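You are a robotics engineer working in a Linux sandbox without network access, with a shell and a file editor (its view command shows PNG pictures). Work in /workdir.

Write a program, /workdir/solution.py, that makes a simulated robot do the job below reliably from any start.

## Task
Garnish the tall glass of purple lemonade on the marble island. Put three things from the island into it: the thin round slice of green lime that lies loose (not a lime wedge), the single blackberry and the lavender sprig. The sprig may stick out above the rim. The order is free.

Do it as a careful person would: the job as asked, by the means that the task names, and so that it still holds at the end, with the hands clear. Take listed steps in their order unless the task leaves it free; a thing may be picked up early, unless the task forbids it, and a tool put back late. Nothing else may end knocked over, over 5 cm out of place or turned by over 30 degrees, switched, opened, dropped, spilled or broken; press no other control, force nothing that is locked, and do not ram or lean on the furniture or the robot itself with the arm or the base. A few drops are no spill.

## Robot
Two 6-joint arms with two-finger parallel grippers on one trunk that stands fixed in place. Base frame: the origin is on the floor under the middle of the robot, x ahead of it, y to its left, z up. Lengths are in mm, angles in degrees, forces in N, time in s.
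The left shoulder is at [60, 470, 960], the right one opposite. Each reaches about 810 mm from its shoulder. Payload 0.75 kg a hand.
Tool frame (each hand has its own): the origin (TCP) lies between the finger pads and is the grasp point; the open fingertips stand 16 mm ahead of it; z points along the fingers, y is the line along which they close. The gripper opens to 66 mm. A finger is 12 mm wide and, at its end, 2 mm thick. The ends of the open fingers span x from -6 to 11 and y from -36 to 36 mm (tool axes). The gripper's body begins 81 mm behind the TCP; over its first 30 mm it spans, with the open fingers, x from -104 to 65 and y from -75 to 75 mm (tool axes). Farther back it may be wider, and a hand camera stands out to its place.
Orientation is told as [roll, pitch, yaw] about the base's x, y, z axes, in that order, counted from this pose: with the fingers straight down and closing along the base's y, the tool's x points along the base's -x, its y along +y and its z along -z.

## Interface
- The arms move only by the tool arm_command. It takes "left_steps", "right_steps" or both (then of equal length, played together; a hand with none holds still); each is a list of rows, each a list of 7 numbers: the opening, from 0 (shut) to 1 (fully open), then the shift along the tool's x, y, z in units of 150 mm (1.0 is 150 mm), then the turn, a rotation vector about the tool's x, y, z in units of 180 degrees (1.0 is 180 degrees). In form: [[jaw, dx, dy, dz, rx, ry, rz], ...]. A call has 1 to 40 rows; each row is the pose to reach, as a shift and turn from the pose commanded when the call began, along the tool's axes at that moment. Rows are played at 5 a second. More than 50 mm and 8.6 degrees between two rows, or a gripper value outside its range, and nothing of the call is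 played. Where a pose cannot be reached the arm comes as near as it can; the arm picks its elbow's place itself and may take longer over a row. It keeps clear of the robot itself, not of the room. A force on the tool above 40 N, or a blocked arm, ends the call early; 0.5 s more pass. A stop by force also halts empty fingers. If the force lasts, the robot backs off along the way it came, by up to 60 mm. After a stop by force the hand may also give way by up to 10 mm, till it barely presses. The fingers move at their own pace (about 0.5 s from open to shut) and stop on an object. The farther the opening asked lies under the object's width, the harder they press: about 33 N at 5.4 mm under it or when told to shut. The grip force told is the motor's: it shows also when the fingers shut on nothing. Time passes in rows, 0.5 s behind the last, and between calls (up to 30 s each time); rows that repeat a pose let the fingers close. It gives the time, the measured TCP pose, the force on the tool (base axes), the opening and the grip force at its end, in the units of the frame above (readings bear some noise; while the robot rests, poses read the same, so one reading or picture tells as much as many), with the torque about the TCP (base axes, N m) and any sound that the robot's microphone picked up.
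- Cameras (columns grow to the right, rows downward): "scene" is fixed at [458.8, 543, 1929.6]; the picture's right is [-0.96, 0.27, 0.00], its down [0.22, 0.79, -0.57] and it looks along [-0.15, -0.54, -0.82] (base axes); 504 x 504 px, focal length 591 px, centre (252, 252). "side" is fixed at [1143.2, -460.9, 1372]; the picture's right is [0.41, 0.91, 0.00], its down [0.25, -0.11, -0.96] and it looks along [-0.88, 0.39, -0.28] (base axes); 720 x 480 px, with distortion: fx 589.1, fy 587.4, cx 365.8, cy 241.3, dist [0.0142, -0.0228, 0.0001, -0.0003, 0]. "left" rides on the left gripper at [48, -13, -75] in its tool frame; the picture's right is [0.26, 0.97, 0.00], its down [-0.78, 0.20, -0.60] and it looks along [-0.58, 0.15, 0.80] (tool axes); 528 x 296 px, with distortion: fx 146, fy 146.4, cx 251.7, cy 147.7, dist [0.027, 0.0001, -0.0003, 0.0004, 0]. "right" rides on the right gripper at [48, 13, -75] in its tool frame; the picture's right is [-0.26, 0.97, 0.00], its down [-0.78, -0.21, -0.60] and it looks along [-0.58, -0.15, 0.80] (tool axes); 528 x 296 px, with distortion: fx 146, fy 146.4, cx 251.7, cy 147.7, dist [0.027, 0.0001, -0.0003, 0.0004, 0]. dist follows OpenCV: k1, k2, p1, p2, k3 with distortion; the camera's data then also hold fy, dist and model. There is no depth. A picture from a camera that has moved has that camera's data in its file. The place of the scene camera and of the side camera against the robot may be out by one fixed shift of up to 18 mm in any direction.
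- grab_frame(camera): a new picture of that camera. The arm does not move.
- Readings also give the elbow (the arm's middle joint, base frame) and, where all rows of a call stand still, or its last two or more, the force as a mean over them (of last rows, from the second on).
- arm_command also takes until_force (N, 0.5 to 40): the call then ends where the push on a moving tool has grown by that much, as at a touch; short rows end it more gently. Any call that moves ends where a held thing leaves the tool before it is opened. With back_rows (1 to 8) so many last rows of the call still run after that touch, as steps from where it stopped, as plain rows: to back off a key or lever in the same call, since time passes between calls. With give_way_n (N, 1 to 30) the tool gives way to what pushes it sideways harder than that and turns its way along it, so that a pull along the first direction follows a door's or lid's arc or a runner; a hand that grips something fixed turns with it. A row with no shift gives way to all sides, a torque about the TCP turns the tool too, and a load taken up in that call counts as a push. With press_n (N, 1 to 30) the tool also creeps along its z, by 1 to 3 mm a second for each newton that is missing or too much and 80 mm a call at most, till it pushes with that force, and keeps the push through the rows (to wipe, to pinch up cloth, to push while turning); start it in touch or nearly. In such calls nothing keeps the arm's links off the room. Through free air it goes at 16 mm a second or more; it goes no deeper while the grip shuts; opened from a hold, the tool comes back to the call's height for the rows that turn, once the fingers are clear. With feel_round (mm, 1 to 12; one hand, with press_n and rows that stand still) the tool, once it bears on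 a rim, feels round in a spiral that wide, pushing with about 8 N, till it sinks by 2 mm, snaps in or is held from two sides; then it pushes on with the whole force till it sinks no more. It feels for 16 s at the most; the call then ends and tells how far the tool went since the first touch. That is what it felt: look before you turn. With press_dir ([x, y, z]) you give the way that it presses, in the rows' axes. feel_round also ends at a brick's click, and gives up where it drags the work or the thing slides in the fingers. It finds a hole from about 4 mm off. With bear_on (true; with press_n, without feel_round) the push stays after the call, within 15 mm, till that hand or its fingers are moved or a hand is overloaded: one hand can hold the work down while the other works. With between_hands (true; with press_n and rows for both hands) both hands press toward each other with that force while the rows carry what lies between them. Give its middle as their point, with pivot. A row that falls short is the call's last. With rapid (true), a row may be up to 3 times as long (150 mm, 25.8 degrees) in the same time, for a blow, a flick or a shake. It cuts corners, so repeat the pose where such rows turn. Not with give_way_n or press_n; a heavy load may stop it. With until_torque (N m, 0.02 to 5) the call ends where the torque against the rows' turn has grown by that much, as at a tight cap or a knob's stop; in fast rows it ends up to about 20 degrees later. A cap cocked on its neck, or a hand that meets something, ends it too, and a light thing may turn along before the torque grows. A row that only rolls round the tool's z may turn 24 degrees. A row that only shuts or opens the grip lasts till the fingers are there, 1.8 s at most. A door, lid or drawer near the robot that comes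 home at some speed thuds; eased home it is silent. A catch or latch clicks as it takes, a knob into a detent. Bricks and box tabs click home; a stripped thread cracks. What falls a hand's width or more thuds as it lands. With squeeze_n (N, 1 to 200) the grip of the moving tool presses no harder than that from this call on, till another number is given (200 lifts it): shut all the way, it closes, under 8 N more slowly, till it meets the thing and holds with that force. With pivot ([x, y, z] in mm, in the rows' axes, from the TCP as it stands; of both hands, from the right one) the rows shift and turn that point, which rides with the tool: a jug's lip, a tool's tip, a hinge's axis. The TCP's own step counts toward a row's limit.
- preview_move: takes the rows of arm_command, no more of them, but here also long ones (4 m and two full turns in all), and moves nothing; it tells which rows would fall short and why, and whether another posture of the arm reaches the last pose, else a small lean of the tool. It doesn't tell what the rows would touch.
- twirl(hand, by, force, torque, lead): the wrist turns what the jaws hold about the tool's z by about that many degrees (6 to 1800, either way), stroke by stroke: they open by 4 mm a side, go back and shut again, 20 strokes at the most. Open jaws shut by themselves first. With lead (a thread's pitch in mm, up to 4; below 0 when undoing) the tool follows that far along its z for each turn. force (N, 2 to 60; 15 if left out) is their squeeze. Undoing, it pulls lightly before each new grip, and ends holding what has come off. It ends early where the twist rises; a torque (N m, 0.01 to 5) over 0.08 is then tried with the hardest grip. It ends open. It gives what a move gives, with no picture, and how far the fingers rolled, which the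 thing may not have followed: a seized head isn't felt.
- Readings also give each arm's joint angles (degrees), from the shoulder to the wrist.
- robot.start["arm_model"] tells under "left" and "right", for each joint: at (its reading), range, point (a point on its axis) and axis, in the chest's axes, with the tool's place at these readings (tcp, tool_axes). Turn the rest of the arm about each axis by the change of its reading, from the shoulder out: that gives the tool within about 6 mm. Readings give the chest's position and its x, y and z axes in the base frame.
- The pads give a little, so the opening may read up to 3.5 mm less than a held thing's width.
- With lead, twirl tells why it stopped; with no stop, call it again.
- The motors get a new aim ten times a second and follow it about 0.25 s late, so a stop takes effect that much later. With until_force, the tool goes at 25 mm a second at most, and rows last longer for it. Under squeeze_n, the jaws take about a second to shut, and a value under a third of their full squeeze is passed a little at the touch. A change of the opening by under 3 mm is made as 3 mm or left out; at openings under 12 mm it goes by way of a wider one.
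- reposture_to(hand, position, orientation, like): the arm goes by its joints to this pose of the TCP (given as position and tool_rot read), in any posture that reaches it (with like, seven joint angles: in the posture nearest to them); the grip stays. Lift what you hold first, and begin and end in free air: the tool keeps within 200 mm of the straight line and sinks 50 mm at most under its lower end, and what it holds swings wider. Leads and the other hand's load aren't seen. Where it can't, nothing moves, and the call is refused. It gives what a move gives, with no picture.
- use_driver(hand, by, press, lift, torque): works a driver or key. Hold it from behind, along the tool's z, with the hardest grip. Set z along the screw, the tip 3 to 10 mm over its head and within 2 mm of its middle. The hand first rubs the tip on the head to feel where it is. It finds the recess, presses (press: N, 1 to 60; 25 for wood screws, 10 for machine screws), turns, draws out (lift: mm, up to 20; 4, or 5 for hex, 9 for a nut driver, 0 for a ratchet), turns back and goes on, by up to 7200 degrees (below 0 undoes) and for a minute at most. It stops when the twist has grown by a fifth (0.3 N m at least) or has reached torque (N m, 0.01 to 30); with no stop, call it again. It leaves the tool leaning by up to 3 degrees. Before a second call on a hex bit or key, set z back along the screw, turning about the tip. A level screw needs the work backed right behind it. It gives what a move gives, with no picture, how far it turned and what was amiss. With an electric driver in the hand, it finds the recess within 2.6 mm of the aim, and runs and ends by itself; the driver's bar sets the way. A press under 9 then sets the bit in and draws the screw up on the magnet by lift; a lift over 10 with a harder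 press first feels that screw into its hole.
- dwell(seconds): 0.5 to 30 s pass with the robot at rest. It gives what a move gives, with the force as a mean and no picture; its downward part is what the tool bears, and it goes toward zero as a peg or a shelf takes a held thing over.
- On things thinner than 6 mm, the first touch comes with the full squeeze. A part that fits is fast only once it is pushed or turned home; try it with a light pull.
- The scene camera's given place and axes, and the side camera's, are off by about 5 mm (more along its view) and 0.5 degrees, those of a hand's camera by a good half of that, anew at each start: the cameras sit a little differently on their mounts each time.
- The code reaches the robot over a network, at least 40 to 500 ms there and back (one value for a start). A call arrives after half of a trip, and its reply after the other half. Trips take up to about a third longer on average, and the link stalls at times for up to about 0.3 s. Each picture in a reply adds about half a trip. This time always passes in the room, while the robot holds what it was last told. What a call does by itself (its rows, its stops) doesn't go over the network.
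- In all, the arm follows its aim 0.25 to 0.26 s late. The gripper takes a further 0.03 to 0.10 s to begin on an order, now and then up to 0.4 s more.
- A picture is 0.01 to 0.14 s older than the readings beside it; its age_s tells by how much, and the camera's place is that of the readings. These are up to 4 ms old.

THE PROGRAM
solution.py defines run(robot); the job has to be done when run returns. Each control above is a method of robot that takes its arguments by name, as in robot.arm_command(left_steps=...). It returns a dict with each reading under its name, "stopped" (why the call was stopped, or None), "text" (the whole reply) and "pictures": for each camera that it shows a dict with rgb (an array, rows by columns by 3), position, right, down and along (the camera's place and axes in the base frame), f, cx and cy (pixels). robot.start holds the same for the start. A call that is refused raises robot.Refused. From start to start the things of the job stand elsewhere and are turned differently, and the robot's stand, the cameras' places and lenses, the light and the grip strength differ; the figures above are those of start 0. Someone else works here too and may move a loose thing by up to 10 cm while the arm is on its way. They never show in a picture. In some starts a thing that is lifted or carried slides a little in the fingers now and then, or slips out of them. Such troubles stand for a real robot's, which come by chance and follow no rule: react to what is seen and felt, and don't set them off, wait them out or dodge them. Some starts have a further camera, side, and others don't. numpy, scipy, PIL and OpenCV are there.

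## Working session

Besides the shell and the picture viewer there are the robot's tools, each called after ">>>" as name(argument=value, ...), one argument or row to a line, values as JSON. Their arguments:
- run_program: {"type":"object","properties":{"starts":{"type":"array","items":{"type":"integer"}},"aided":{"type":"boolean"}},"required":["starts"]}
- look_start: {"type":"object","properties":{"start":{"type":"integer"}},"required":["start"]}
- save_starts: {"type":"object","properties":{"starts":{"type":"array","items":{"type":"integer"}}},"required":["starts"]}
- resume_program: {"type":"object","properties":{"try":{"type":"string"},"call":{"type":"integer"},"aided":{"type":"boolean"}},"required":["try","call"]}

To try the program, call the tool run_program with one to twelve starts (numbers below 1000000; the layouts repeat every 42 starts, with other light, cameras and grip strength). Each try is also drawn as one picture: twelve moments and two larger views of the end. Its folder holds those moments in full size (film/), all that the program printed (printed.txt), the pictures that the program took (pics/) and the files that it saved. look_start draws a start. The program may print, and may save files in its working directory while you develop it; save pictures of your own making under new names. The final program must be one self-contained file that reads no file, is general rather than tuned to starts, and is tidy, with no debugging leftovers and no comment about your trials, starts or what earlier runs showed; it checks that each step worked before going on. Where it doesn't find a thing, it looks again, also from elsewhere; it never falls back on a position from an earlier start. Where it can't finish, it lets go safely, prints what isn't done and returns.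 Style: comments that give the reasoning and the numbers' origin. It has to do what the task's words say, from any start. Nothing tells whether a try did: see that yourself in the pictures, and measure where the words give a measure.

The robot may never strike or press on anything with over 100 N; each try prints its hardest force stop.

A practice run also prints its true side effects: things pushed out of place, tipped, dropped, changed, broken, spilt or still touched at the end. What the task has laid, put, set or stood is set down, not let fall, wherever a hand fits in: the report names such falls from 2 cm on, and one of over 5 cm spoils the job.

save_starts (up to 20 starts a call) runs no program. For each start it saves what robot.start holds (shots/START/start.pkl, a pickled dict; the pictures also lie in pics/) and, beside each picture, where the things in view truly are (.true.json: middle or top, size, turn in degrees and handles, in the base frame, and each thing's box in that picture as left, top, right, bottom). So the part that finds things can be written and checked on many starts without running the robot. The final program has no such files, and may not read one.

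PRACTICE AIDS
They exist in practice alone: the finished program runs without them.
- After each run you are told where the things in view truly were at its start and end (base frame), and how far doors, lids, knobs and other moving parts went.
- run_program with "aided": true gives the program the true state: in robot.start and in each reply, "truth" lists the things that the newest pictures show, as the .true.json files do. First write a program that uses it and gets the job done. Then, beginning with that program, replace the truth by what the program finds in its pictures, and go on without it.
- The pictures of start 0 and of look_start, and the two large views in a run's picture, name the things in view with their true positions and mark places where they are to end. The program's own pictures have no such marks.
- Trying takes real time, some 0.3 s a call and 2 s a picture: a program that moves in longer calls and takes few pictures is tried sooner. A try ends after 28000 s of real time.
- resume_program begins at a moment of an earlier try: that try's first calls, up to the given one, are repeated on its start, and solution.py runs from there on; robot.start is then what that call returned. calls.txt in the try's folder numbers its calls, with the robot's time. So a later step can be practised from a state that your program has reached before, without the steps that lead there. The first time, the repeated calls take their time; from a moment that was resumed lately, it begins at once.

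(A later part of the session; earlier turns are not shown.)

```bash
cd /workdir; ls -la . dev runs; cat dev/a1.py
```

```text
.:
total 3176
drwxr-xr-x  7 agent agent    4096 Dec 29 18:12 .
drwxr-xr-x 22 root  root     4096 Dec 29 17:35 ..
drwxr-xr-x  2 agent agent    4096 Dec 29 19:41 dev
-rw-r--r--  1 agent agent 1299184 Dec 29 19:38 m1.png
-rw-r--r--  1 agent agent 1901100 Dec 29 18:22 m2.png
-rw-r--r--  1 agent agent     593 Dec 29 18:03 mont.py
drwxr-xr-x  2 agent agent    4096 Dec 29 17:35 pics
drwxr-xr-x 24 agent agent    4096 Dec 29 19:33 runs
drwxr-xr-x 41 agent agent    4096 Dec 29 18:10 shots
-rw-r--r--  1 agent agent    7449 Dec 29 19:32 solution.py
drwxr-xr-x  3 agent agent    4096 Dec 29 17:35 start0
-rw-r--r--  1 agent agent     689 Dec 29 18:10 summ.py

dev:
total 152
drwxr-xr-x 2 agent agent 4096 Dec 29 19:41 .
drwxr-xr-x 7 agent agent 4096 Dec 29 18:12 ..
-rw-r--r-- 1 agent agent 6836 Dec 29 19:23 a1.py
-rw-r--r-- 1 agent agent 8860 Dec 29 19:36 a2.py
-rw-r--r-- 1 agent agent  565 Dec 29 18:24 cal.pkl
-rw-r--r-- 1 agent agent 5150 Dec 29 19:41 cal9.pkl
-rw-r--r-- 1 agent agent 3405 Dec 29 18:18 calib1.py
-rw-r--r-- 1 agent agent 3609 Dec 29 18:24 calib2.py
-rw-r--r-- 1 agent agent 1506 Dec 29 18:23 col.py
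-rw-r--r-- 1 agent agent 4783 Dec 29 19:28 des.py
-rw-r--r-- 1 agent agent 1501 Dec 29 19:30 des2.py
-rw-r--r-- 1 agent agent 1228 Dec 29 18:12 e1.py
-rw-r--r-- 1 agent agent 1170 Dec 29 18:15 e2.py
-rw-r--r-- 1 agent agent 1812 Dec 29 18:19 e3.py
-rw-r--r-- 1 agent agent 2571 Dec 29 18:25 e4.py
-rw-r--r-- 1 agent agent 1668 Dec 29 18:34 e5.py
-rw-r--r-- 1 agent agent 2226 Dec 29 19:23 e6.py
-rw-r--r-- 1 agent agent  613 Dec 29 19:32 e7.py
-rw-r--r-- 1 agent agent 1352 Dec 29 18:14 geo.py
-rw-r--r-- 1 agent agent 1721 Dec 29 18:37 gl1.py
-rw-r--r-- 1 agent agent 4614 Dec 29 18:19 k.py
-rw-r--r-- 1 agent agent 2444 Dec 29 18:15 kin0.py
-rw-r--r-- 1 agent agent 1419 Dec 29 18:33 lag1.py
-rw-r--r-- 1 agent agent 1284 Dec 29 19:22 lay.py
-rw-r--r-- 1 agent agent 2170 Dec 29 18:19 lib0.py
-rw-r--r-- 1 agent agent 1139 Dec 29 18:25 lib1.py
-rw-r--r-- 1 agent agent 2817 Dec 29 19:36 t1.py
-rw-r--r-- 1 agent agent 1464 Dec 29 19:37 t2.py
-rw-r--r-- 1 agent agent 1097 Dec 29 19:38 t3.py
-rw-r--r-- 1 agent agent 1180 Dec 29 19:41 t4.py
-rw-r--r-- 1 agent agent  320 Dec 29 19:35 v1.py
-rw-r--r-- 1 agent agent 1407 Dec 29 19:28 v2.py

runs:
total 96
drwxr-xr-x 24 agent agent 4096 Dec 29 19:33 .
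drwxr-xr-x  7 agent agent 4096 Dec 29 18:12 ..
drwxr-xr-x  4 agent agent 4096 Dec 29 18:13 003_start1
drwxr-xr-x  4 agent agent 4096 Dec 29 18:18 004_start17
drwxr-xr-x  4 agent agent 4096 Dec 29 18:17 004_start23
drwxr-xr-x  4 agent agent 4096 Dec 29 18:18 004_start34
drwxr-xr-x  4 agent agent 4096 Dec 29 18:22 005_start17
drwxr-xr-x  4 agent agent 4096 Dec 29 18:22 005_start23
drwxr-xr-x  4 agent agent 4096 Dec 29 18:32 006_start23
drwxr-xr-x  4 agent agent 4096 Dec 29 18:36 007_start23
drwxr-xr-x  4 agent agent 4096 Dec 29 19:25 008_start17
drwxr-xr-x  4 agent agent 4096 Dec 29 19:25 008_start23
drwxr-xr-x  4 agent agent 4096 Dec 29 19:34 009_start0
drwxr-xr-x  4 agent agent 4096 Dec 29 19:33 009_start10
drwxr-xr-x  4 agent agent 4096 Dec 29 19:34 009_start11
drwxr-xr-x  4 agent agent 4096 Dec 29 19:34 009_start13
drwxr-xr-x  4 agent agent 4096 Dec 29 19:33 009_start18
drwxr-xr-x  4 agent agent 4096 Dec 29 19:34 009_start22
drwxr-xr-x  4 agent agent 4096 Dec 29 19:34 009_start3
drwxr-xr-x  4 agent agent 4096 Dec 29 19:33 009_start31
drwxr-xr-x  4 agent agent 4096 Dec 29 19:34 009_start34
drwxr-xr-x  4 agent agent 4096 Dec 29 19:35 009_start38
drwxr-xr-x  4 agent agent 4096 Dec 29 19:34 009_start5
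drwxr-xr-x  4 agent agent 4096 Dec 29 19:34 009_start7
import numpy as np, cv2, time, pickle
from scipy.spatial.transform import Rotation
X_, Y_, Z_ = 0, 1, 2
SHOULDER = {'left': np.array([60., 470., 960.]), 'right': np.array([60., -470., 960.])}
SPIN = {'left': -1., 'right': 1.}
UPPER_ARM, FOREARM, HAND, KINK = 305.9, 300., 199.7, 11.31
LIMITS = np.array([[-175, -104, 12, -175, -105, -175], [175, 70, 178, 175, 126, 175]], float)
DOWN = np.diag([-1., 1., -1.])
UP = np.array([0., 0., 1.])

def turn(axis, degrees):
    a = np.radians(degrees)
    i, j = (axis + 1) % 3, (axis + 2) % 3
    m = np.zeros(np.shape(a) + (3, 3))
    m[..., axis, axis] = 1
    m[..., i, i] = m[..., j, j] = np.cos(a)
    m[..., j, i], m[..., i, j] = np.sin(a), -np.sin(a)
    return m

def flip(m): return np.swapaxes(m, -1, -2)
def unit(v): return v / np.linalg.norm(v, axis=-1, keepdims=True)

def forward(side, q):
    q = np.moveaxis(np.asarray(q, float), -1, 0)
    s = SPIN[side]
    waist = turn(Z_, s * q[0])
    elbow = SHOULDER[side] + UPPER_ARM * (waist @ turn(Y_, q[1] + KINK))[..., 2]
    fore = waist @ turn(Y_, q[1] + q[2])
    axes = fore @ turn(Z_, s * q[3]) @ turn(Y_, q[4]) @ turn(Z_, s * q[5])
    return elbow + FOREARM * fore[..., 2] + HAND * axes[..., 2], axes, elbow

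def inverse(side, p, axes):
    s = SPIN[side]
    d = p - HAND * axes[..., 2] - SHOULDER[side]
    far = np.linalg.norm(d, axis=-1)
    far = np.where(far < UPPER_ARM + FOREARM - 1, far, np.nan)
    az = np.degrees(np.arctan2(d[..., 1], d[..., 0]))
    lean = np.degrees(np.arccos(d[..., 2] / far))
    upper = lean - np.degrees(np.arccos((UPPER_ARM ** 2 + far ** 2 - FOREARM ** 2) / (2 * UPPER_ARM * far)))
    fore = lean + np.degrees(np.arccos((FOREARM ** 2 + far ** 2 - UPPER_ARM ** 2) / (2 * FOREARM * far)))
    m = flip(turn(Z_, az) @ turn(Y_, fore)) @ axes
    return np.stack([s * az, upper - KINK, fore - upper + KINK,
                     s * np.degrees(np.arctan2(m[..., 1, 2], m[..., 0, 2])),
                     np.degrees(np.arccos(np.clip(m[..., 2, 2], -1, 1))),
                     s * np.degrees(np.arctan2(m[..., 2, 1], -m[..., 2, 0]))], -1)

def aim(azimuth, pitch=0., roll=0.):
    return turn(Z_, azimuth) @ turn(Y_, -np.asarray(pitch, float)) @ turn(X_, roll) @ DOWN

LOG=[]
def dbg(*a):
    with open('dbg.txt','a') as f: print(*a,file=f)
def dump(): pickle.dump(LOG,open('log.pkl','wb'))
def truth(r): return {t['name']:t for t in r.get('truth',[])}
np.set_printoptions(precision=1,suppress=True,linewidth=200)

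class Arm:
    def __init__(self, robot, side):
        self.robot, self.side = robot, side
        self.offset = np.zeros(6)
        self.lag = np.array([[.2, 1.5, .6, .2, .2, .2], [-.2, 0., -.3, -.2, -.2, -.2]])
        self.rising = np.ones(6, int)
        self.jaw = 1.
        self.take(robot.start)
        self.told = None

    def take(self, reply):
        self.reply=reply
        self.read = np.delete(reply[self.side + '_joint angles'], 2)
        self.width = reply[self.side + '_grip_width']

    @property
    def q(self): return self.read + self.offset
    @property
    def pose(self): return forward(self.side, self.q)[:2]

    def anchor(self):
        p, axes, _ = forward(self.side, self.read - self.lag[self.rising, range(6)])
        rpy = Rotation.from_matrix(axes @ DOWN).as_euler('xyz', degrees=True)
        self.take(self.robot.reposture_to(hand=self.side, position=p.tolist(), orientation=rpy.tolist()))
        self.told = p, axes

    def send(self, poses, **options):
        p0, axes0 = self.told
        rows = [[self.jaw, *(axes0.T @ (p - p0) / 150).tolist(),
                 *(Rotation.from_matrix(axes0.T @ axes).as_rotvec() / np.pi).tolist()] for p, axes in poses]
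        t=time.time()
        reply = self.robot.arm_command(**{self.side + '_steps': rows}, **options)
        self.take(reply);self.dt=time.time()-t
        self.told = None if reply['stopped'] else poses[-1]
        if reply['stopped']: dbg('STOP',reply['stopped'])
        return not reply['stopped']

    def follow(self, path, **options):
        if self.told is None: self.anchor()
        last, poses, run = self.q, [], np.zeros(6)
        for q in path:
            step = q - last
            rising = np.where(np.abs(step) > .02, step > 0, self.rising)
            run = np.where(rising == self.rising, run, 0) + np.abs(step)
            self.rising, last = rising, q
            command = q - self.offset - self.lag[rising, range(6)]
            poses.append(forward(self.side, command)[:2])
        poses.append(poses[-1])
        for k in range(0, len(poses), 40):
            if not self.send(poses[k:k + 40], **options): return False
        j = np.nonzero(run > .6)[0]
        self.lag[self.rising[j], j] += .6 * np.clip((self.q - last)[j], -1, 1)
        dbg(self.side,'to',forward(self.side,last)[0],'err',self.pose[0]-forward(self.side,last)[0],'dq',self.q-last,self.rising,'w',self.width,self.reply[self.side+'_grasp_force'],'F',self.reply[self.side+'_ft_force'],'t',self.reply['t'],round(self.dt,1))
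        return True

    def line(self, p, axes=None, step=25., **options):
        p0, axes0 = self.pose
        spin = np.zeros(3) if axes is None else Rotation.from_matrix(axes0.T @ axes).as_rotvec()
        n = int(np.ceil(max(np.linalg.norm(p - p0) / step, np.degrees(np.linalg.norm(spin)) / 4, 1)))
        t = np.arange(1, n + 1)[:, None] / n
        path = inverse(self.side, p0 + t * (p - p0), axes0 @ Rotation.from_rotvec(t * spin).as_matrix())
        return self.follow(path, **options)

    def swing(self, q):
        t = np.linspace(0, 1, 30)[:, None]
        p, axes, _ = forward(self.side, self.q + t * (q - self.q))
        n = int(np.ceil(29 * max(np.linalg.norm(np.diff(p, axis=0), axis=1).max() / 24,
                                 np.degrees(Rotation.from_matrix(flip(axes[:-1]) @ axes[1:]).magnitude().max()) / 5,
                                 np.abs(q - self.q).max() / 29 / 7)))
        return self.follow(self.q + np.arange(1, n + 1)[:, None] / n * (q - self.q))

    def grip(self, width, rows=3, **options):
        if self.told is None: self.anchor()
        self.jaw = float(np.clip(width / 66, 0, 1))
        ok=self.send([self.told] * rows, **options)
        dbg('grip',self.width,self.reply[self.side+'_grasp_force'],round(self.dt,1))
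        return ok
    def look(s,tag,cam=None):
        r=s.robot.grab_frame(camera=cam or s.side);LOG.append(dict(tag=tag,r=r,arm=s.side,q=s.read,w=s.width))
    def show(s,tag=''):
        T=truth(s.reply);p,R=s.pose
        dbg('   true',tag,p,[(k[:4],t['centre'],t['yaw'],t['tilt'],np.round(R.T@(t['centre']-p)).tolist()) for k,t in T.items() if k in('lime slice','blackberry','lavender sprig')],T['tall cocktail glass']['centre'],[t['centre'] for t in s.reply['truth'] if t['name']=='ice cube'])
    def wait(s,t):
        s.take(s.robot.dwell(seconds=t));s.show('dwell')
```

```bash
cd /workdir; cat dev/a2.py
```

```text
from scipy import ndimage
from scipy.optimize import least_squares
TABLE, RIM, SURFACE, BOTTOM = 915., 1073., 1053., 930.
HEIGHT = {'berry': 926., 'lime': 919., 'sprig': 924., 'glass': 1020.}
CELL = 1.5
GRID = np.stack(np.meshgrid(np.arange(180, 760, CELL), np.arange(-660, 660, CELL), 922., indexing='ij'), -1)[:, :, 0].astype(np.float32)
FINGER = np.array([(-3, 0, 17), (10, 0, 17), (10, 3, 17), (24, 26, -30), (27, 27, -47), (-28, 0, -80), (20, 44, -78)], float)

def sag(q):
    upper, fore, wrist = np.radians(q[..., 1] + KINK), np.radians(q[..., 1] + q[..., 2]), np.radians(q[..., 4])
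    hand = np.sin(fore) * np.cos(wrist) + np.cos(fore) * np.sin(wrist) * np.cos(np.radians(q[..., 3]))
    return np.sin(upper), np.sin(fore), hand

class View:
    def __init__(self, picture, arm):
        self.arm, self.read = arm, arm.read
        self.origin = np.array(picture['position'], float)
        u, _, v = np.linalg.svd(np.array([picture['right'], picture['down'], picture['along']], float).T)
        self.frame = u @ v
        self.focal = np.array([picture['f'], picture.get('fy', picture['f'])])
        self.centre = np.array([picture['cx'], picture['cy']])
        self.dist = np.array(picture.get('dist', np.zeros(5)), float)
        self.rgb = picture['rgb']
        self.place, self.axes = arm.cameras([self])
        self.place, self.axes = self.place[0], self.axes[0]
        p, axes, _ = forward(arm.side, arm.read)
        hidden = np.zeros(self.rgb.shape[:2], np.uint8)
        for s in (-1, 1):
            corners = ((FINGER + [0, arm.width / 2, 0]) * [1, s, 1] @ axes.T + p - self.origin) @ self.frame
            uv = corners[:, :2] / np.maximum(corners[:, 2:], 3) * self.focal + self.centre
            cv2.fillConvexPoly(hidden, cv2.convexHull(uv.astype(np.int32)), 1)
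        self.free = 1 - cv2.dilate(hidden, np.ones((7, 7), np.uint8))
        self.white = self.marble()

    def pixels(self, points):
        local = (points - self.place.astype(points.dtype)) @ self.axes.astype(points.dtype)
        n = local[..., :2] / np.maximum(local[..., 2:], 1e-3)
        n = np.clip(n, -4, 4)
        r2 = (n * n).sum(-1, keepdims=True)
        return (n * (1 + float(self.dist[0]) * r2 + float(self.dist[1]) * r2 * r2) * self.focal + self.centre).astype(np.float32)

    def sample(self, image, points):
        return cv2.remap(image, self.pixels(points), None, cv2.INTER_LINEAR)

    def marble(self):
        cells = GRID[65:300:6, 100:-100:6]
        rgb = self.sample(self.rgb, cells)[self.sample(self.free, cells) > 0].astype(np.float32)
        rgb = rgb[(rgb.min(1) > .65 * rgb.max(1)) & (rgb.mean(1) > 60) & (rgb.max(1) < 252)]
        if len(rgb) < 30:
            return np.full(3, 170, np.float32)
        return np.median(rgb[rgb.mean(1) >= np.percentile(rgb.mean(1), 40)], 0)

    def colour(self):
        return cv2.GaussianBlur(self.rgb / self.white, (0, 0), .6)

    def ray(self, point):
        return unit(point - self.place) @ self.axes


def tints(colour):
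    r, g, b = np.moveaxis(colour, -1, 0)
    light = (r + g + b) / 3
    scale = light + .15
    purple = (np.minimum(r, b) - g) / scale
    blue = (b - np.maximum(r, g)) / scale
    green = (g - b - 3 * np.maximum(r - g, 0)) / scale
    grey = (colour.max(-1) - colour.min(-1)) / scale < .2
    return light, purple, blue, green, grey & (light > .4)


def blobs(evidence, floor, least, most):
    """Patches of a map, each cut at half of its own strength."""
    labels, _ = ndimage.label(evidence > floor)
    for k, box in enumerate(ndimage.find_objects(labels), 1):
        patch = labels[box] == k
        if patch.sum() < least:
            continue
        strength = np.percentile(evidence[box][patch], 85)
        patch = ndimage.binary_fill_holes(patch & (evidence[box] > strength / 2))
        if least <= patch.sum() <= most:
            yield np.argwhere(patch) + [box[0].start, box[1].start], strength


class Sighting:
    def __init__(self, view, kind, point, quality, **more):
        self.view, self.kind, self.ray, self.quality = view, kind, view.ray(point), quality
        self.__dict__.update(more)


def find_small(view):
    colour = view.sample(view.colour(), GRID)
    light, purple, blue, green, marble = tints(colour)
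    sight = GRID - view.place.astype(np.float32)
    far = np.linalg.norm(sight, axis=-1)
    seen = (view.sample(view.free, GRID) > 0) & (far < 600) & (-sight[..., 2] > .4 * far)
    around = cv2.morphologyEx(light * seen, cv2.MORPH_CLOSE, np.ones((41, 41), np.uint8))
    dark = (1 - light / np.maximum(around, .3)) * seen
    found = []
    for kind, evidence, floor in (('berry', dark, .3), ('lime', green * seen, .08)):
        for cells, strength in blobs(evidence, floor, 80, 1100):
            middle = cells.mean(0)
            i, j = np.round(middle).astype(int)
            steep = -sight[i, j, 2] / far[i, j]
            along = unit(sight[i, j, :2])
            radii = (11 / steep, 11) if kind == 'berry' else (20 + 4 * np.sqrt(1 - steep ** 2) / steep, 20)
            shape = np.array([along, [-along[1], along[0]]]).T * CELL / radii
            box = np.s_[max(i - 40, 0):i + 41, max(j - 40, 0):j + 41]
            out = np.linalg.norm((np.moveaxis(np.mgrid[box][:, :seen[box].shape[0], :seen[box].shape[1]], 0, -1) - middle) @ shape, axis=-1)
            if not seen[box][out < 1.15].all():
                continue
            shared = (np.linalg.norm((cells - middle) @ shape, axis=1) < 1).sum()
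            match = shared / (len(cells) + (out < 1).sum() - shared)
            ring = (out > 1.4) & (out < 2) & seen[box]
            quality = match * marble[box][ring].mean() if ring.any() else 0
            if quality > .3:
                found.append(Sighting(view, kind, GRID[0, 0] + [*middle * CELL, 0], quality, strength=strength, match=match))
    violet = cv2.GaussianBlur(np.minimum(blue, .3) * (blue > purple) * seen, (0, 0), 1.5)
    for cells, strength in blobs(violet, .04, 100, 1200):
        middle = cells.mean(0)
        _, spread, lines = np.linalg.svd(cells - middle, full_matrices=False)
        length, breadth = spread * CELL * np.sqrt(12 / len(cells))
        whole = all(seen[tuple(np.clip(cells + d, 0, np.array(seen.shape) - 1).T)].all() for d in ((3, 0), (-3, 0), (0, 3), (0, -3)))
        quality = np.exp(-(np.log(length / 52) / .5) ** 2 - (np.log(breadth / 14) / .8) ** 2) * min(strength / .1, 1)
        if whole and quality > .2:
            centre = GRID[0, 0] + [*middle * CELL, 0]
            half = np.r_[lines[0], 0] * length / 2
            found.append(Sighting(view, 'sprig', centre, quality, strength=strength, match=(length,breadth), ends=view.ray(np.array([centre - half, centre + half]))))
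    return found


def find_glass(view):
    light, purple, blue, _, _ = tints(view.colour())
    v, u = np.mgrid[:light.shape[0], :light.shape[1]]
    n = (np.dstack([u, v]) - view.centre) / view.focal
    flat = n
    for _ in range(6):
        r2 = (flat * flat).sum(-1, keepdims=True)
        flat = n / (1 + view.dist[0] * r2 + view.dist[1] * r2 * r2)
    rays = unit(np.dstack([flat, np.ones(u.shape)])) @ view.axes.T
    usable = (view.free > 0) & (rays[..., 2] < -.1)
    slope = rays[..., :2] / np.minimum(rays[..., 2:], -.1)
    evidence = np.clip(purple * (purple > blue), 0, .16) * usable
    found = []
    for cells, strength in blobs(cv2.GaussianBlur(evidence, (0, 0), 1), .05, 150, 40000):
        guess = view.place[:2] + slope[tuple(cells.T)].mean(0) * (1000 - view.place[2])
        if not (250 < guess[0] < 750 and abs(guess[1]) < 500):
            continue
        near = np.zeros(u.shape, np.uint8)
        near[tuple(cells.T)] = 1
        near = (cv2.dilate(near, np.ones((25, 25), np.uint8)) > 0) & usable
        every = max(near.sum() // 4000, 1)
        m, seen = slope[near][::every], np.clip(evidence[near][::every] / strength * 1.25, 0, 1)
        blur = np.linalg.norm(np.r_[guess, 1000] - view.place) / view.focal[0] * .7

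        def misfit(xy):
            d = xy - view.place[:2]
            z = np.clip(view.place[2] + m @ d / ((m * m).sum(1) + 1e-9), BOTTOM, SURFACE)
            gap = np.linalg.norm(m * (z - view.place[2])[:, None] - d, axis=1) - np.interp(z, (BOTTOM, SURFACE), (25, 32))
            return .5 - .5 * np.tanh(gap / blur / 2) - seen
        fit = least_squares(misfit, guess, x_scale=10, max_nfev=25)
        model = fit.fun + seen
        quality = np.minimum(model, seen).sum() / np.maximum(model, seen).sum()
        ring = np.array([[32 * np.cos(a), 32 * np.sin(a), 0] for a in np.arange(8) * np.pi / 4])
        whole = (view.sample(view.free, np.array([ring + [*fit.x, z] for z in (BOTTOM, 990, SURFACE)])) > 0).mean()
        if quality > .4 and whole > .6:
            found.append(Sighting(view, 'glass', np.r_[fit.x, HEIGHT['glass']], quality, strength=strength, match=whole))
    return found
```

```bash
cd /workdir/dev; for f in t1.py t2.py t3.py t4.py e6.py e7.py lay.py geo.py ../mont.py; do echo "#### $f"; cat $f; done
```

```text
#### t1.py
import sys,glob
exec(open('a1.py').read());exec(open('a2.py').read())
np.set_printoptions(precision=2,suppress=True,linewidth=200)
NAME={'berry':'blackberry','lime':'lime slice','sprig':'lavender sprig','glass':'tall cocktail glass'}
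class FArm:
    def __init__(s,side): s.side=side;s.x=np.zeros(17)
    def cameras(s,views,x=None):
        x=s.x if x is None else x
        q=np.array([v.read for v in views]);a,b,c=sag(q);dq=np.zeros(q.shape)+x[:6]
        dq[:,1]+=x[12]*a+x[13]*b;dq[:,2]+=x[14]*b+x[15]*c;dq[:,4]+=x[16]*np.sin(np.radians(q[:,1]+q[:,2]+q[:,4]))
        p0,R0,_=forward(s.side,q);p,R,_=forward(s.side,q+dq)
        C=R@flip(R0);o=np.array([v.origin for v in views]);F=np.array([v.frame for v in views])
        return p+(C@(o-p0)[...,None])[...,0]+R@x[6:9],C@F@Rotation.from_rotvec(x[9:12],degrees=True).as_matrix()
def tpos(T,k):
    t=T[NAME[k]];X=np.array(t['centre'],float)
    if k=='sprig': return X+turn(2,t['yaw'])@[70,1,-2]
    return np.r_[X[:2],HEIGHT[k]]
def load(run,cal=None):
    L=pickle.load(open(run+'/log.pkl','rb'));T=truth(L[0]['r']);A={s:FArm(s) for s in('left','right')};V=[];S=[]
    for e in L[1:]:
        a=A[e['arm']];a.read=e['q'];a.width=e['w']
        if cal is not None:a.x=cal[e['arm']]
        v=View(e['r']['pictures'][e['arm']],a);v.n=len(V);V.append(v);S+=find_small(v)+find_glass(v)
    return T,A,V,S
def ground(s,z):
    d=s.view.axes@s.ray;return s.view.place+d*(z-s.view.place[2])/d[2]
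def truefit(T,A,S,sagw=.3):
    G=[s for s in S if np.degrees(np.arccos(unit(tpos(T,s.kind)-s.view.place)@s.view.axes@s.ray))<9 and s.quality>.5]
    SG={'berry':.15,'lime':.15,'sprig':.3,'glass':.4}
    def res(x,w=True):
        out=np.zeros((len(G),3))
        for i,side in enumerate(A):
            I=[k for k,s in enumerate(G) if s.view.arm.side==side];c,R=A[side].cameras([G[k].view for k in I],x[17*i:17*i+17])
            X=np.array([tpos(T,G[k].kind)+(x[34:37] if G[k].kind=='sprig' else 0) for k in I])
            out[I]=np.degrees((unit(X-c)[:,None]@R)[:,0]-[G[k].ray for k in I])
        return out/np.array([SG[s.kind] for s in G])[:,None] if w else out
    pr=np.r_[np.tile([2,2,2,4,2,2,2.5,2.5,2.5,.3,.3,.3]+[sagw]*5,2),15,15,25]
    f=least_squares(lambda x:np.r_[res(x).ravel(),x/pr],np.zeros(37),loss='soft_l1',f_scale=1.5)
    return f.x,G,res(f.x,False)
if __name__=='__main__':
    cal={}
    for run in sorted(glob.glob('../runs/009*')):
        t=time.time();T,A,V,S=load(run);t=time.time()-t;x,G,r=truefit(T,A,S,1)
        cal[run]={'left':x[:17],'right':x[17:34],'head':x[34:]}
        print(run[-7:],round(t,1),{k:(sum(s.kind==k for s in G),sum(s.kind==k for s in S),float(np.sqrt(np.mean(r[[s.kind==k for s in G]]**2)*1.5).round(2))) for k in NAME},x[34:]);print('  ',x[:17]);print('  ',x[17:34])
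    pickle.dump(cal,open('cal9.pkl','wb'))
#### t2.py
from t1 import *
from geo import mont,Image
cal=pickle.load(open('cal9.pkl','rb'));ims=[];lab=[];Q={(k,g):[] for k in NAME for g in(0,1)};F=[];M=[]
for run in cal:
    T,A,V,S=load(run,cal[run]);nm=run.split('start')[1]
    for s in S:
        X=tpos(T,s.kind);e=np.linalg.norm(np.cross(X-s.view.place,s.view.axes@s.ray));good=e<(28 if s.kind=='sprig' else 9);s.good=good
        Q[s.kind,good].append(s.quality)
        if not good: F.append((s.kind,s.quality,nm,s.view,ground(s,HEIGHT[s.kind]),s.strength))
    for v in V:
        for k in NAME:
            X=tpos(T,k);d=X-v.place
            if v.sample(cv2.erode(v.free,np.ones((15,15),np.uint8),borderValue=0),X[None,None])[0,0] and np.linalg.norm(d)<450 and not any(s.view is v and s.kind==k and s.good and s.quality>.5 for s in S): M.append((k,0,nm,v,X,0))
for k in Q: print(k,len(Q[k]),np.percentile(Q[k],[0,5,25,50,75,95,100]) if Q[k] else '')
def crop(k,q,nm,v,X,st):
    u=v.pixels(X).astype(int);r=40 if k!='glass' else 60
    return Image.fromarray(v.rgb).crop((u[0]-r,u[1]-r,u[0]+r,u[1]+r)).resize((130,130),Image.BICUBIC),f'{k[:2]} {nm}/{v.n} {q:.2f} {st:.2f}'
C=[]
for k in NAME: C+=[crop(*f) for f in sorted([f for f in F if f[0]==k],key=lambda f:-f[1])[:12]]
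C+=[(Image.new('RGB',(130,130)),'')]*(-len(C)%12)
print({k:sum(m[0]==k for m in M) for k in NAME})
for k in NAME: C+=[crop(*f) for f in M if f[0]==k][:24 if k=='sprig' else 12]
mont([c[0] for c in C],'../m1.png',12,1,[c[1] for c in C])
#### t3.py
from t1 import *
cal=pickle.load(open('cal9.pkl','rb'));D={k:[] for k in NAME}
for run in cal:
    T,A,V,S=load(run,cal[run]);nm=run.split('start')[1]
    for s in S:
        X=tpos(T,s.kind);d=X-s.view.place;e=np.linalg.norm(np.cross(d,s.view.axes@s.ray))
        D[s.kind].append([e,s.quality,s.strength,np.degrees(np.arcsin(-unit(d)[2])),np.linalg.norm(d),*np.ravel(s.match)])
        if nm=='0' and s.kind=='sprig':print(s.view.n,ground(s,900),s.quality,s.match)
for k,lim in(('berry',9),('lime',9),('sprig',40)):
    a=np.array(D[k])
    for g in(a[:,0]<lim,a[:,0]>=lim): print(k,g.sum(),'strength',np.percentile(a[g,2],[0,5,25,50,75,95,100]),[np.percentile(a[g,c],[0,5,50,95,100]) for c in range(5,a.shape[1])])
a=np.array(D['glass']);a=a[a[:,0]<40]
for lo,hi in((0,25),(25,35),(35,45),(45,52),(52,60),(60,90)):
    g=(a[:,3]>=lo)&(a[:,3]<hi);print(lo,hi,g.sum(),'err',np.percentile(a[g,0],[50,80,100]),'q',np.percentile(a[g,1],[0,20,50,100]))
for lo,hi in((0,.6),(.6,.65),(.65,.7),(.7,.8),(.8,1)):
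    g=(a[:,1]>=lo)&(a[:,1]<hi);print(lo,hi,g.sum(),'err',np.percentile(a[g,0],[50,80,100]))
#### t4.py
from t1 import *
cal={};O=[];B=[]
for run in sorted(glob.glob('../runs/009*')):
    T,A,V,S=load(run)
    S=[s for s in S if (s.kind!='glass' or s.quality>.68) and (s.kind!='berry' or s.strength>.65)]
    x,G,r=truefit(T,A,S,.01)
    cal[run]={'left':x[:17],'right':x[17:34],'head':x[34:]};O+=[x[:12],x[17:29]]
    for s in G:
        if s.kind!='sprig':
            c,R=s.view.arm.cameras([s.view],cal[run][s.view.arm.side]);d=R[0]@s.ray;X=tpos(T,s.kind);t=((X-c[0])[:2]@d[:2])/(d[:2]@d[:2]);B.append((list(NAME).index(s.kind),(c[0]+t*d)[2]-X[2],np.degrees(np.arcsin(-d[2]))))
pickle.dump(cal,open('cal9.pkl','wb'));O=np.array(O);print(O.mean(0),O.std(0))
for p,t in(((300,470,1158),0),((420,250,930),15),((520,150,930),20),((446,28,1085),35),((380,300,1050),0),((430,30,1200),90)):
    p=np.array(p,float);d=p-SHOULDER['left'];q=inverse('left',p,aim(np.degrees(np.arctan2(d[1],d[0])),t));e=forward('left',q+O[:,:6])[0]-p;print(p,e.mean(0),e.std(0))
B=np.array(B)
for k in(0,1,3):
    for lo,hi in((0,30),(30,42),(42,60)):
        g=(B[:,0]==k)&(B[:,2]>lo)&(B[:,2]<hi)
        if g.any():print(k,lo,g.sum(),np.median(B[g,1]).round(1),B[g,1].std().round(1),end=' | ')
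    print()
#### e6.py
def run(robot):
    try: job(robot)
    finally: dump()
def job(robot):
    T=truth(robot.start);LOG.append(dict(tag='start',r=robot.start))
    g=np.array(T['tall cocktail glass']['centre'])
    L=Arm(robot,'left');A=Arm(robot,'right')
    if g[0]>420: L.offset[:]=[0.55,0.48,-0.38,-1.87,0.29,-0.53];A.offset[:]=[-1.78,-0.04,-0.16,3.68,2.37,0.05]
    else: L.offset[:]=[-0.82,0.9,-0.95,0.08,1.96,-0.72];A.offset[:]=[0.83,-0.23,0.4,-4.09,1.51,0.43]
    L.swing(inverse('left',np.array([g[0]-60,g[1]+190,1180]),aim(-70,55)))
    X=np.array(T['lavender sprig']['centre']);F=turn(2,T['lavender sprig']['yaw'])
    H=X+F@[62,5,-3];tip=X+F@[-103,25,-12];d=F@[48,-20,0];az=np.degrees(np.arctan2(d[1],d[0]))
    R=aim(az,5);p=np.array([H[0],H[1],916.5])-R@[2.5,0,16]
    A.grip(36)
    A.swing(inverse('right',np.array([350,-300,1130]),aim(az,15)))
    A.line(p+[-20,-20,120],R);A.line(p+[0,0,50],R);A.look('h');A.line(p+[0,0,15],R,step=10);A.line(p,R,step=5);A.show('down');A.look('down')
    A.grip(0,8,squeeze_n=4);A.show('shut');A.look('shut');A.look('shut','side')
    t=A.pose[1].T@(tip-A.pose[0]);dbg('tip in hand',t)
    A.line(p+[0,0,30],R,step=6);A.show('lift');A.look('lift');A.look('lift','side')
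    A.line(np.array([350,-250,1120]),aim(az,15),step=20);A.show('lift');A.look('lift');A.look('lift','side')
    baz=np.degrees(np.arctan2(g[1]+470,g[0]-60))
    lean=6;u=turn(2,baz)@turn(1,-lean)@[0,0,-1.]
    h=turn(2,baz+25)@[1.,0,0]
    def frame(a,b): a=unit(a);b=unit(b-a*(a@b));return np.c_[a,b,np.cross(a,b)]
    R=frame(u,h)@frame(t,UP).T
    rim=np.array([g[0],g[1],1073])-5*turn(2,baz)@[1,0,0]
    P=lambda s:rim+u*s-R@t
    dbg(inverse('right',P(-30),R),inverse('right',P(115),R))
    A.swing(inverse('right',P(-30)+[-120,-120,0],R));A.show('up')
    A.line(P(-30),R);A.show('over')
    for c in('right','left','side','scene'):A.look('over',c)
    for s in(5,30,55,80,100,115):
        A.line(P(s),R,step=6);A.show(s)
        if s in(30,115):
            for c in('right','left','side'):A.look('in',c)
    A.grip(34,4);A.show('open');A.wait(1);A.look('open','left');A.look('open','side')
    A.line(A.pose[0]-70*R[:,2],step=8);A.show('back');A.wait(3)
    for c in('right','left','side','scene'):A.look('end',c)
#### e7.py
SURVEY=[(370, 400, 1170, 10, -10, -40),(450, 200, 1230, 10, -10, -40),(260, 300, 1140, 50, -20, -20),(370, 100, 1150, 50, -20, -20),(260, 100, 1200, -10, 40, -20),(340, 140, 1160, 0, 20, 0),(450, 260, 1150, -100, -20, 10),(290, 420, 1180, -110, -20, 30)]
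def run(robot):
    LOG.append(dict(tag='start',r=robot.start))
    for side in('left','right'):
        A=Arm(robot,side)
        for v in SURVEY:
            A.swing(inverse('left',np.array(v[:3],float),aim(*v[3:])));A.look('survey');LOG[-1]['reply']={k:v for k,v in A.reply.items() if k!='text'}
        A.swing(np.array([0,-35,100,0,100,0.]))
    dump()
#### lay.py
from k import *
import json,glob,os
np.set_printoptions(precision=0,suppress=True,linewidth=170)
def T_of(s):
    T={}
    for f in glob.glob(f'../shots/{s}/pics/*.true.json'):
        j=json.load(open(f));j=j if isinstance(j,list) else j.get('things',j)
        for t in j: T.setdefault(t['name'],t)
    return T
STARTS=[s for s in range(42) if os.path.exists(f'../shots/{s}/start.pkl')]
if __name__=='__main__':
    T=T_of(1);g=np.array(T['tall cocktail glass']['centre'])
    for k,t in T.items():
        d=np.array(t['centre'])-g
        if abs(d[1])<700 and -200<d[0]<330: print(k,d[:2],t.get('size'),t.get('foot_top_z'),t.get('yaw'))
    for s in STARTS:
        T=T_of(s);g=np.array(T['tall cocktail glass']['centre']);o=[]
        for nm in('blackberry','lime slice'):
            X=np.array(T[nm]['centre']);o.append((X-g)[:2].astype(int).tolist());o.append(int(np.hypot(*(X-SH['left'])[:2])))
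        t=T['lavender sprig'];X=np.array(t['centre']);a=np.radians(t['yaw']);u=np.array([np.cos(a),np.sin(a),0]);F=np.c_[u,np.cross([0,0,1],u),[0,0,1]]
        H=X+F@[62,5,-3];d=H-SH['right'];az=np.degrees(np.arctan2(d[1],d[0]))
        print(s,g[:2],*o,'| head',(H-g)[:2],'r',int(np.hypot(*d[:2])),'rel yaw',int((t['yaw']-21-az+180)%360-180),t['size'],t['foot_top_z'],t['tilt'])
#### geo.py
import numpy as np, cv2, pickle, json
from scipy.spatial.transform import Rotation as Rot
from PIL import Image, ImageDraw
import sys; sys.path.insert(0,'/workdir')
from mont import mont
def camR(p):
    M=np.array([p['right'],p['down'],p['along']],float).T
    u,_,v=np.linalg.svd(M);return u@v
def K_of(p): return np.array([[p['f'],0,p['cx']],[0,p.get('fy',p['f']),p['cy']],[0,0,1.]])
def D_of(p): return np.array(p.get('dist',np.zeros(5)),float)
def proj(p,X,R=None,c=None):
    R=camR(p) if R is None else R;c=np.array(p['position']) if c is None else c
    Y=(np.atleast_2d(X)-c)@R
    uv=cv2.projectPoints(Y.astype(float),np.zeros(3),np.zeros(3),K_of(p),D_of(p))[0].reshape(-1,2)
    uv[Y[:,2]<=0]=np.nan
    return uv
def circle(c,r,z,n=40):
    a=np.linspace(0,2*np.pi,n);return np.c_[c[0]+r*np.cos(a),c[1]+r*np.sin(a),np.full(n,z)]
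def overlay(p,T,s=1.5):
    im=Image.fromarray(p['rgb']).resize((int(p['rgb'].shape[1]*s),int(p['rgb'].shape[0]*s)),Image.BICUBIC);d=ImageDraw.Draw(im)
    def pl(X,col):
        uv=(proj(p,X)+.5)*s
        if np.isfinite(uv).all() and np.abs(uv).max()<5000: d.line([tuple(x) for x in uv],fill=col)
    for t in T:
        if t['name'] in('lime slice','blackberry','tall cocktail glass','large shaker tin'):
            for z in t['foot_top_z']: pl(circle(t['centre'],t['size'][0]/2,z),(255,0,0))
    return im
#### ../mont.py
import sys
from PIL import Image, ImageDraw
def mont(files,out,cols,scale=1,labels=None):
    ims=[Image.open(f).convert('RGB') if isinstance(f,str) else f for f in files]
    w=max(i.width for i in ims);h=max(i.height for i in ims)
    w=int(w*scale);h=int(h*scale)
    rows=(len(ims)+cols-1)//cols
    M=Image.new('RGB',(w*cols,h*rows))
    for k,im in enumerate(ims):
        im=im.resize((int(im.width*scale),int(im.height*scale)),Image.LANCZOS)
        if labels: ImageDraw.Draw(im).text((3,3),str(labels[k]),fill=(255,255,0))
        M.paste(im,((k%cols)*w,(k//cols)*h))
    M.save(out)
```

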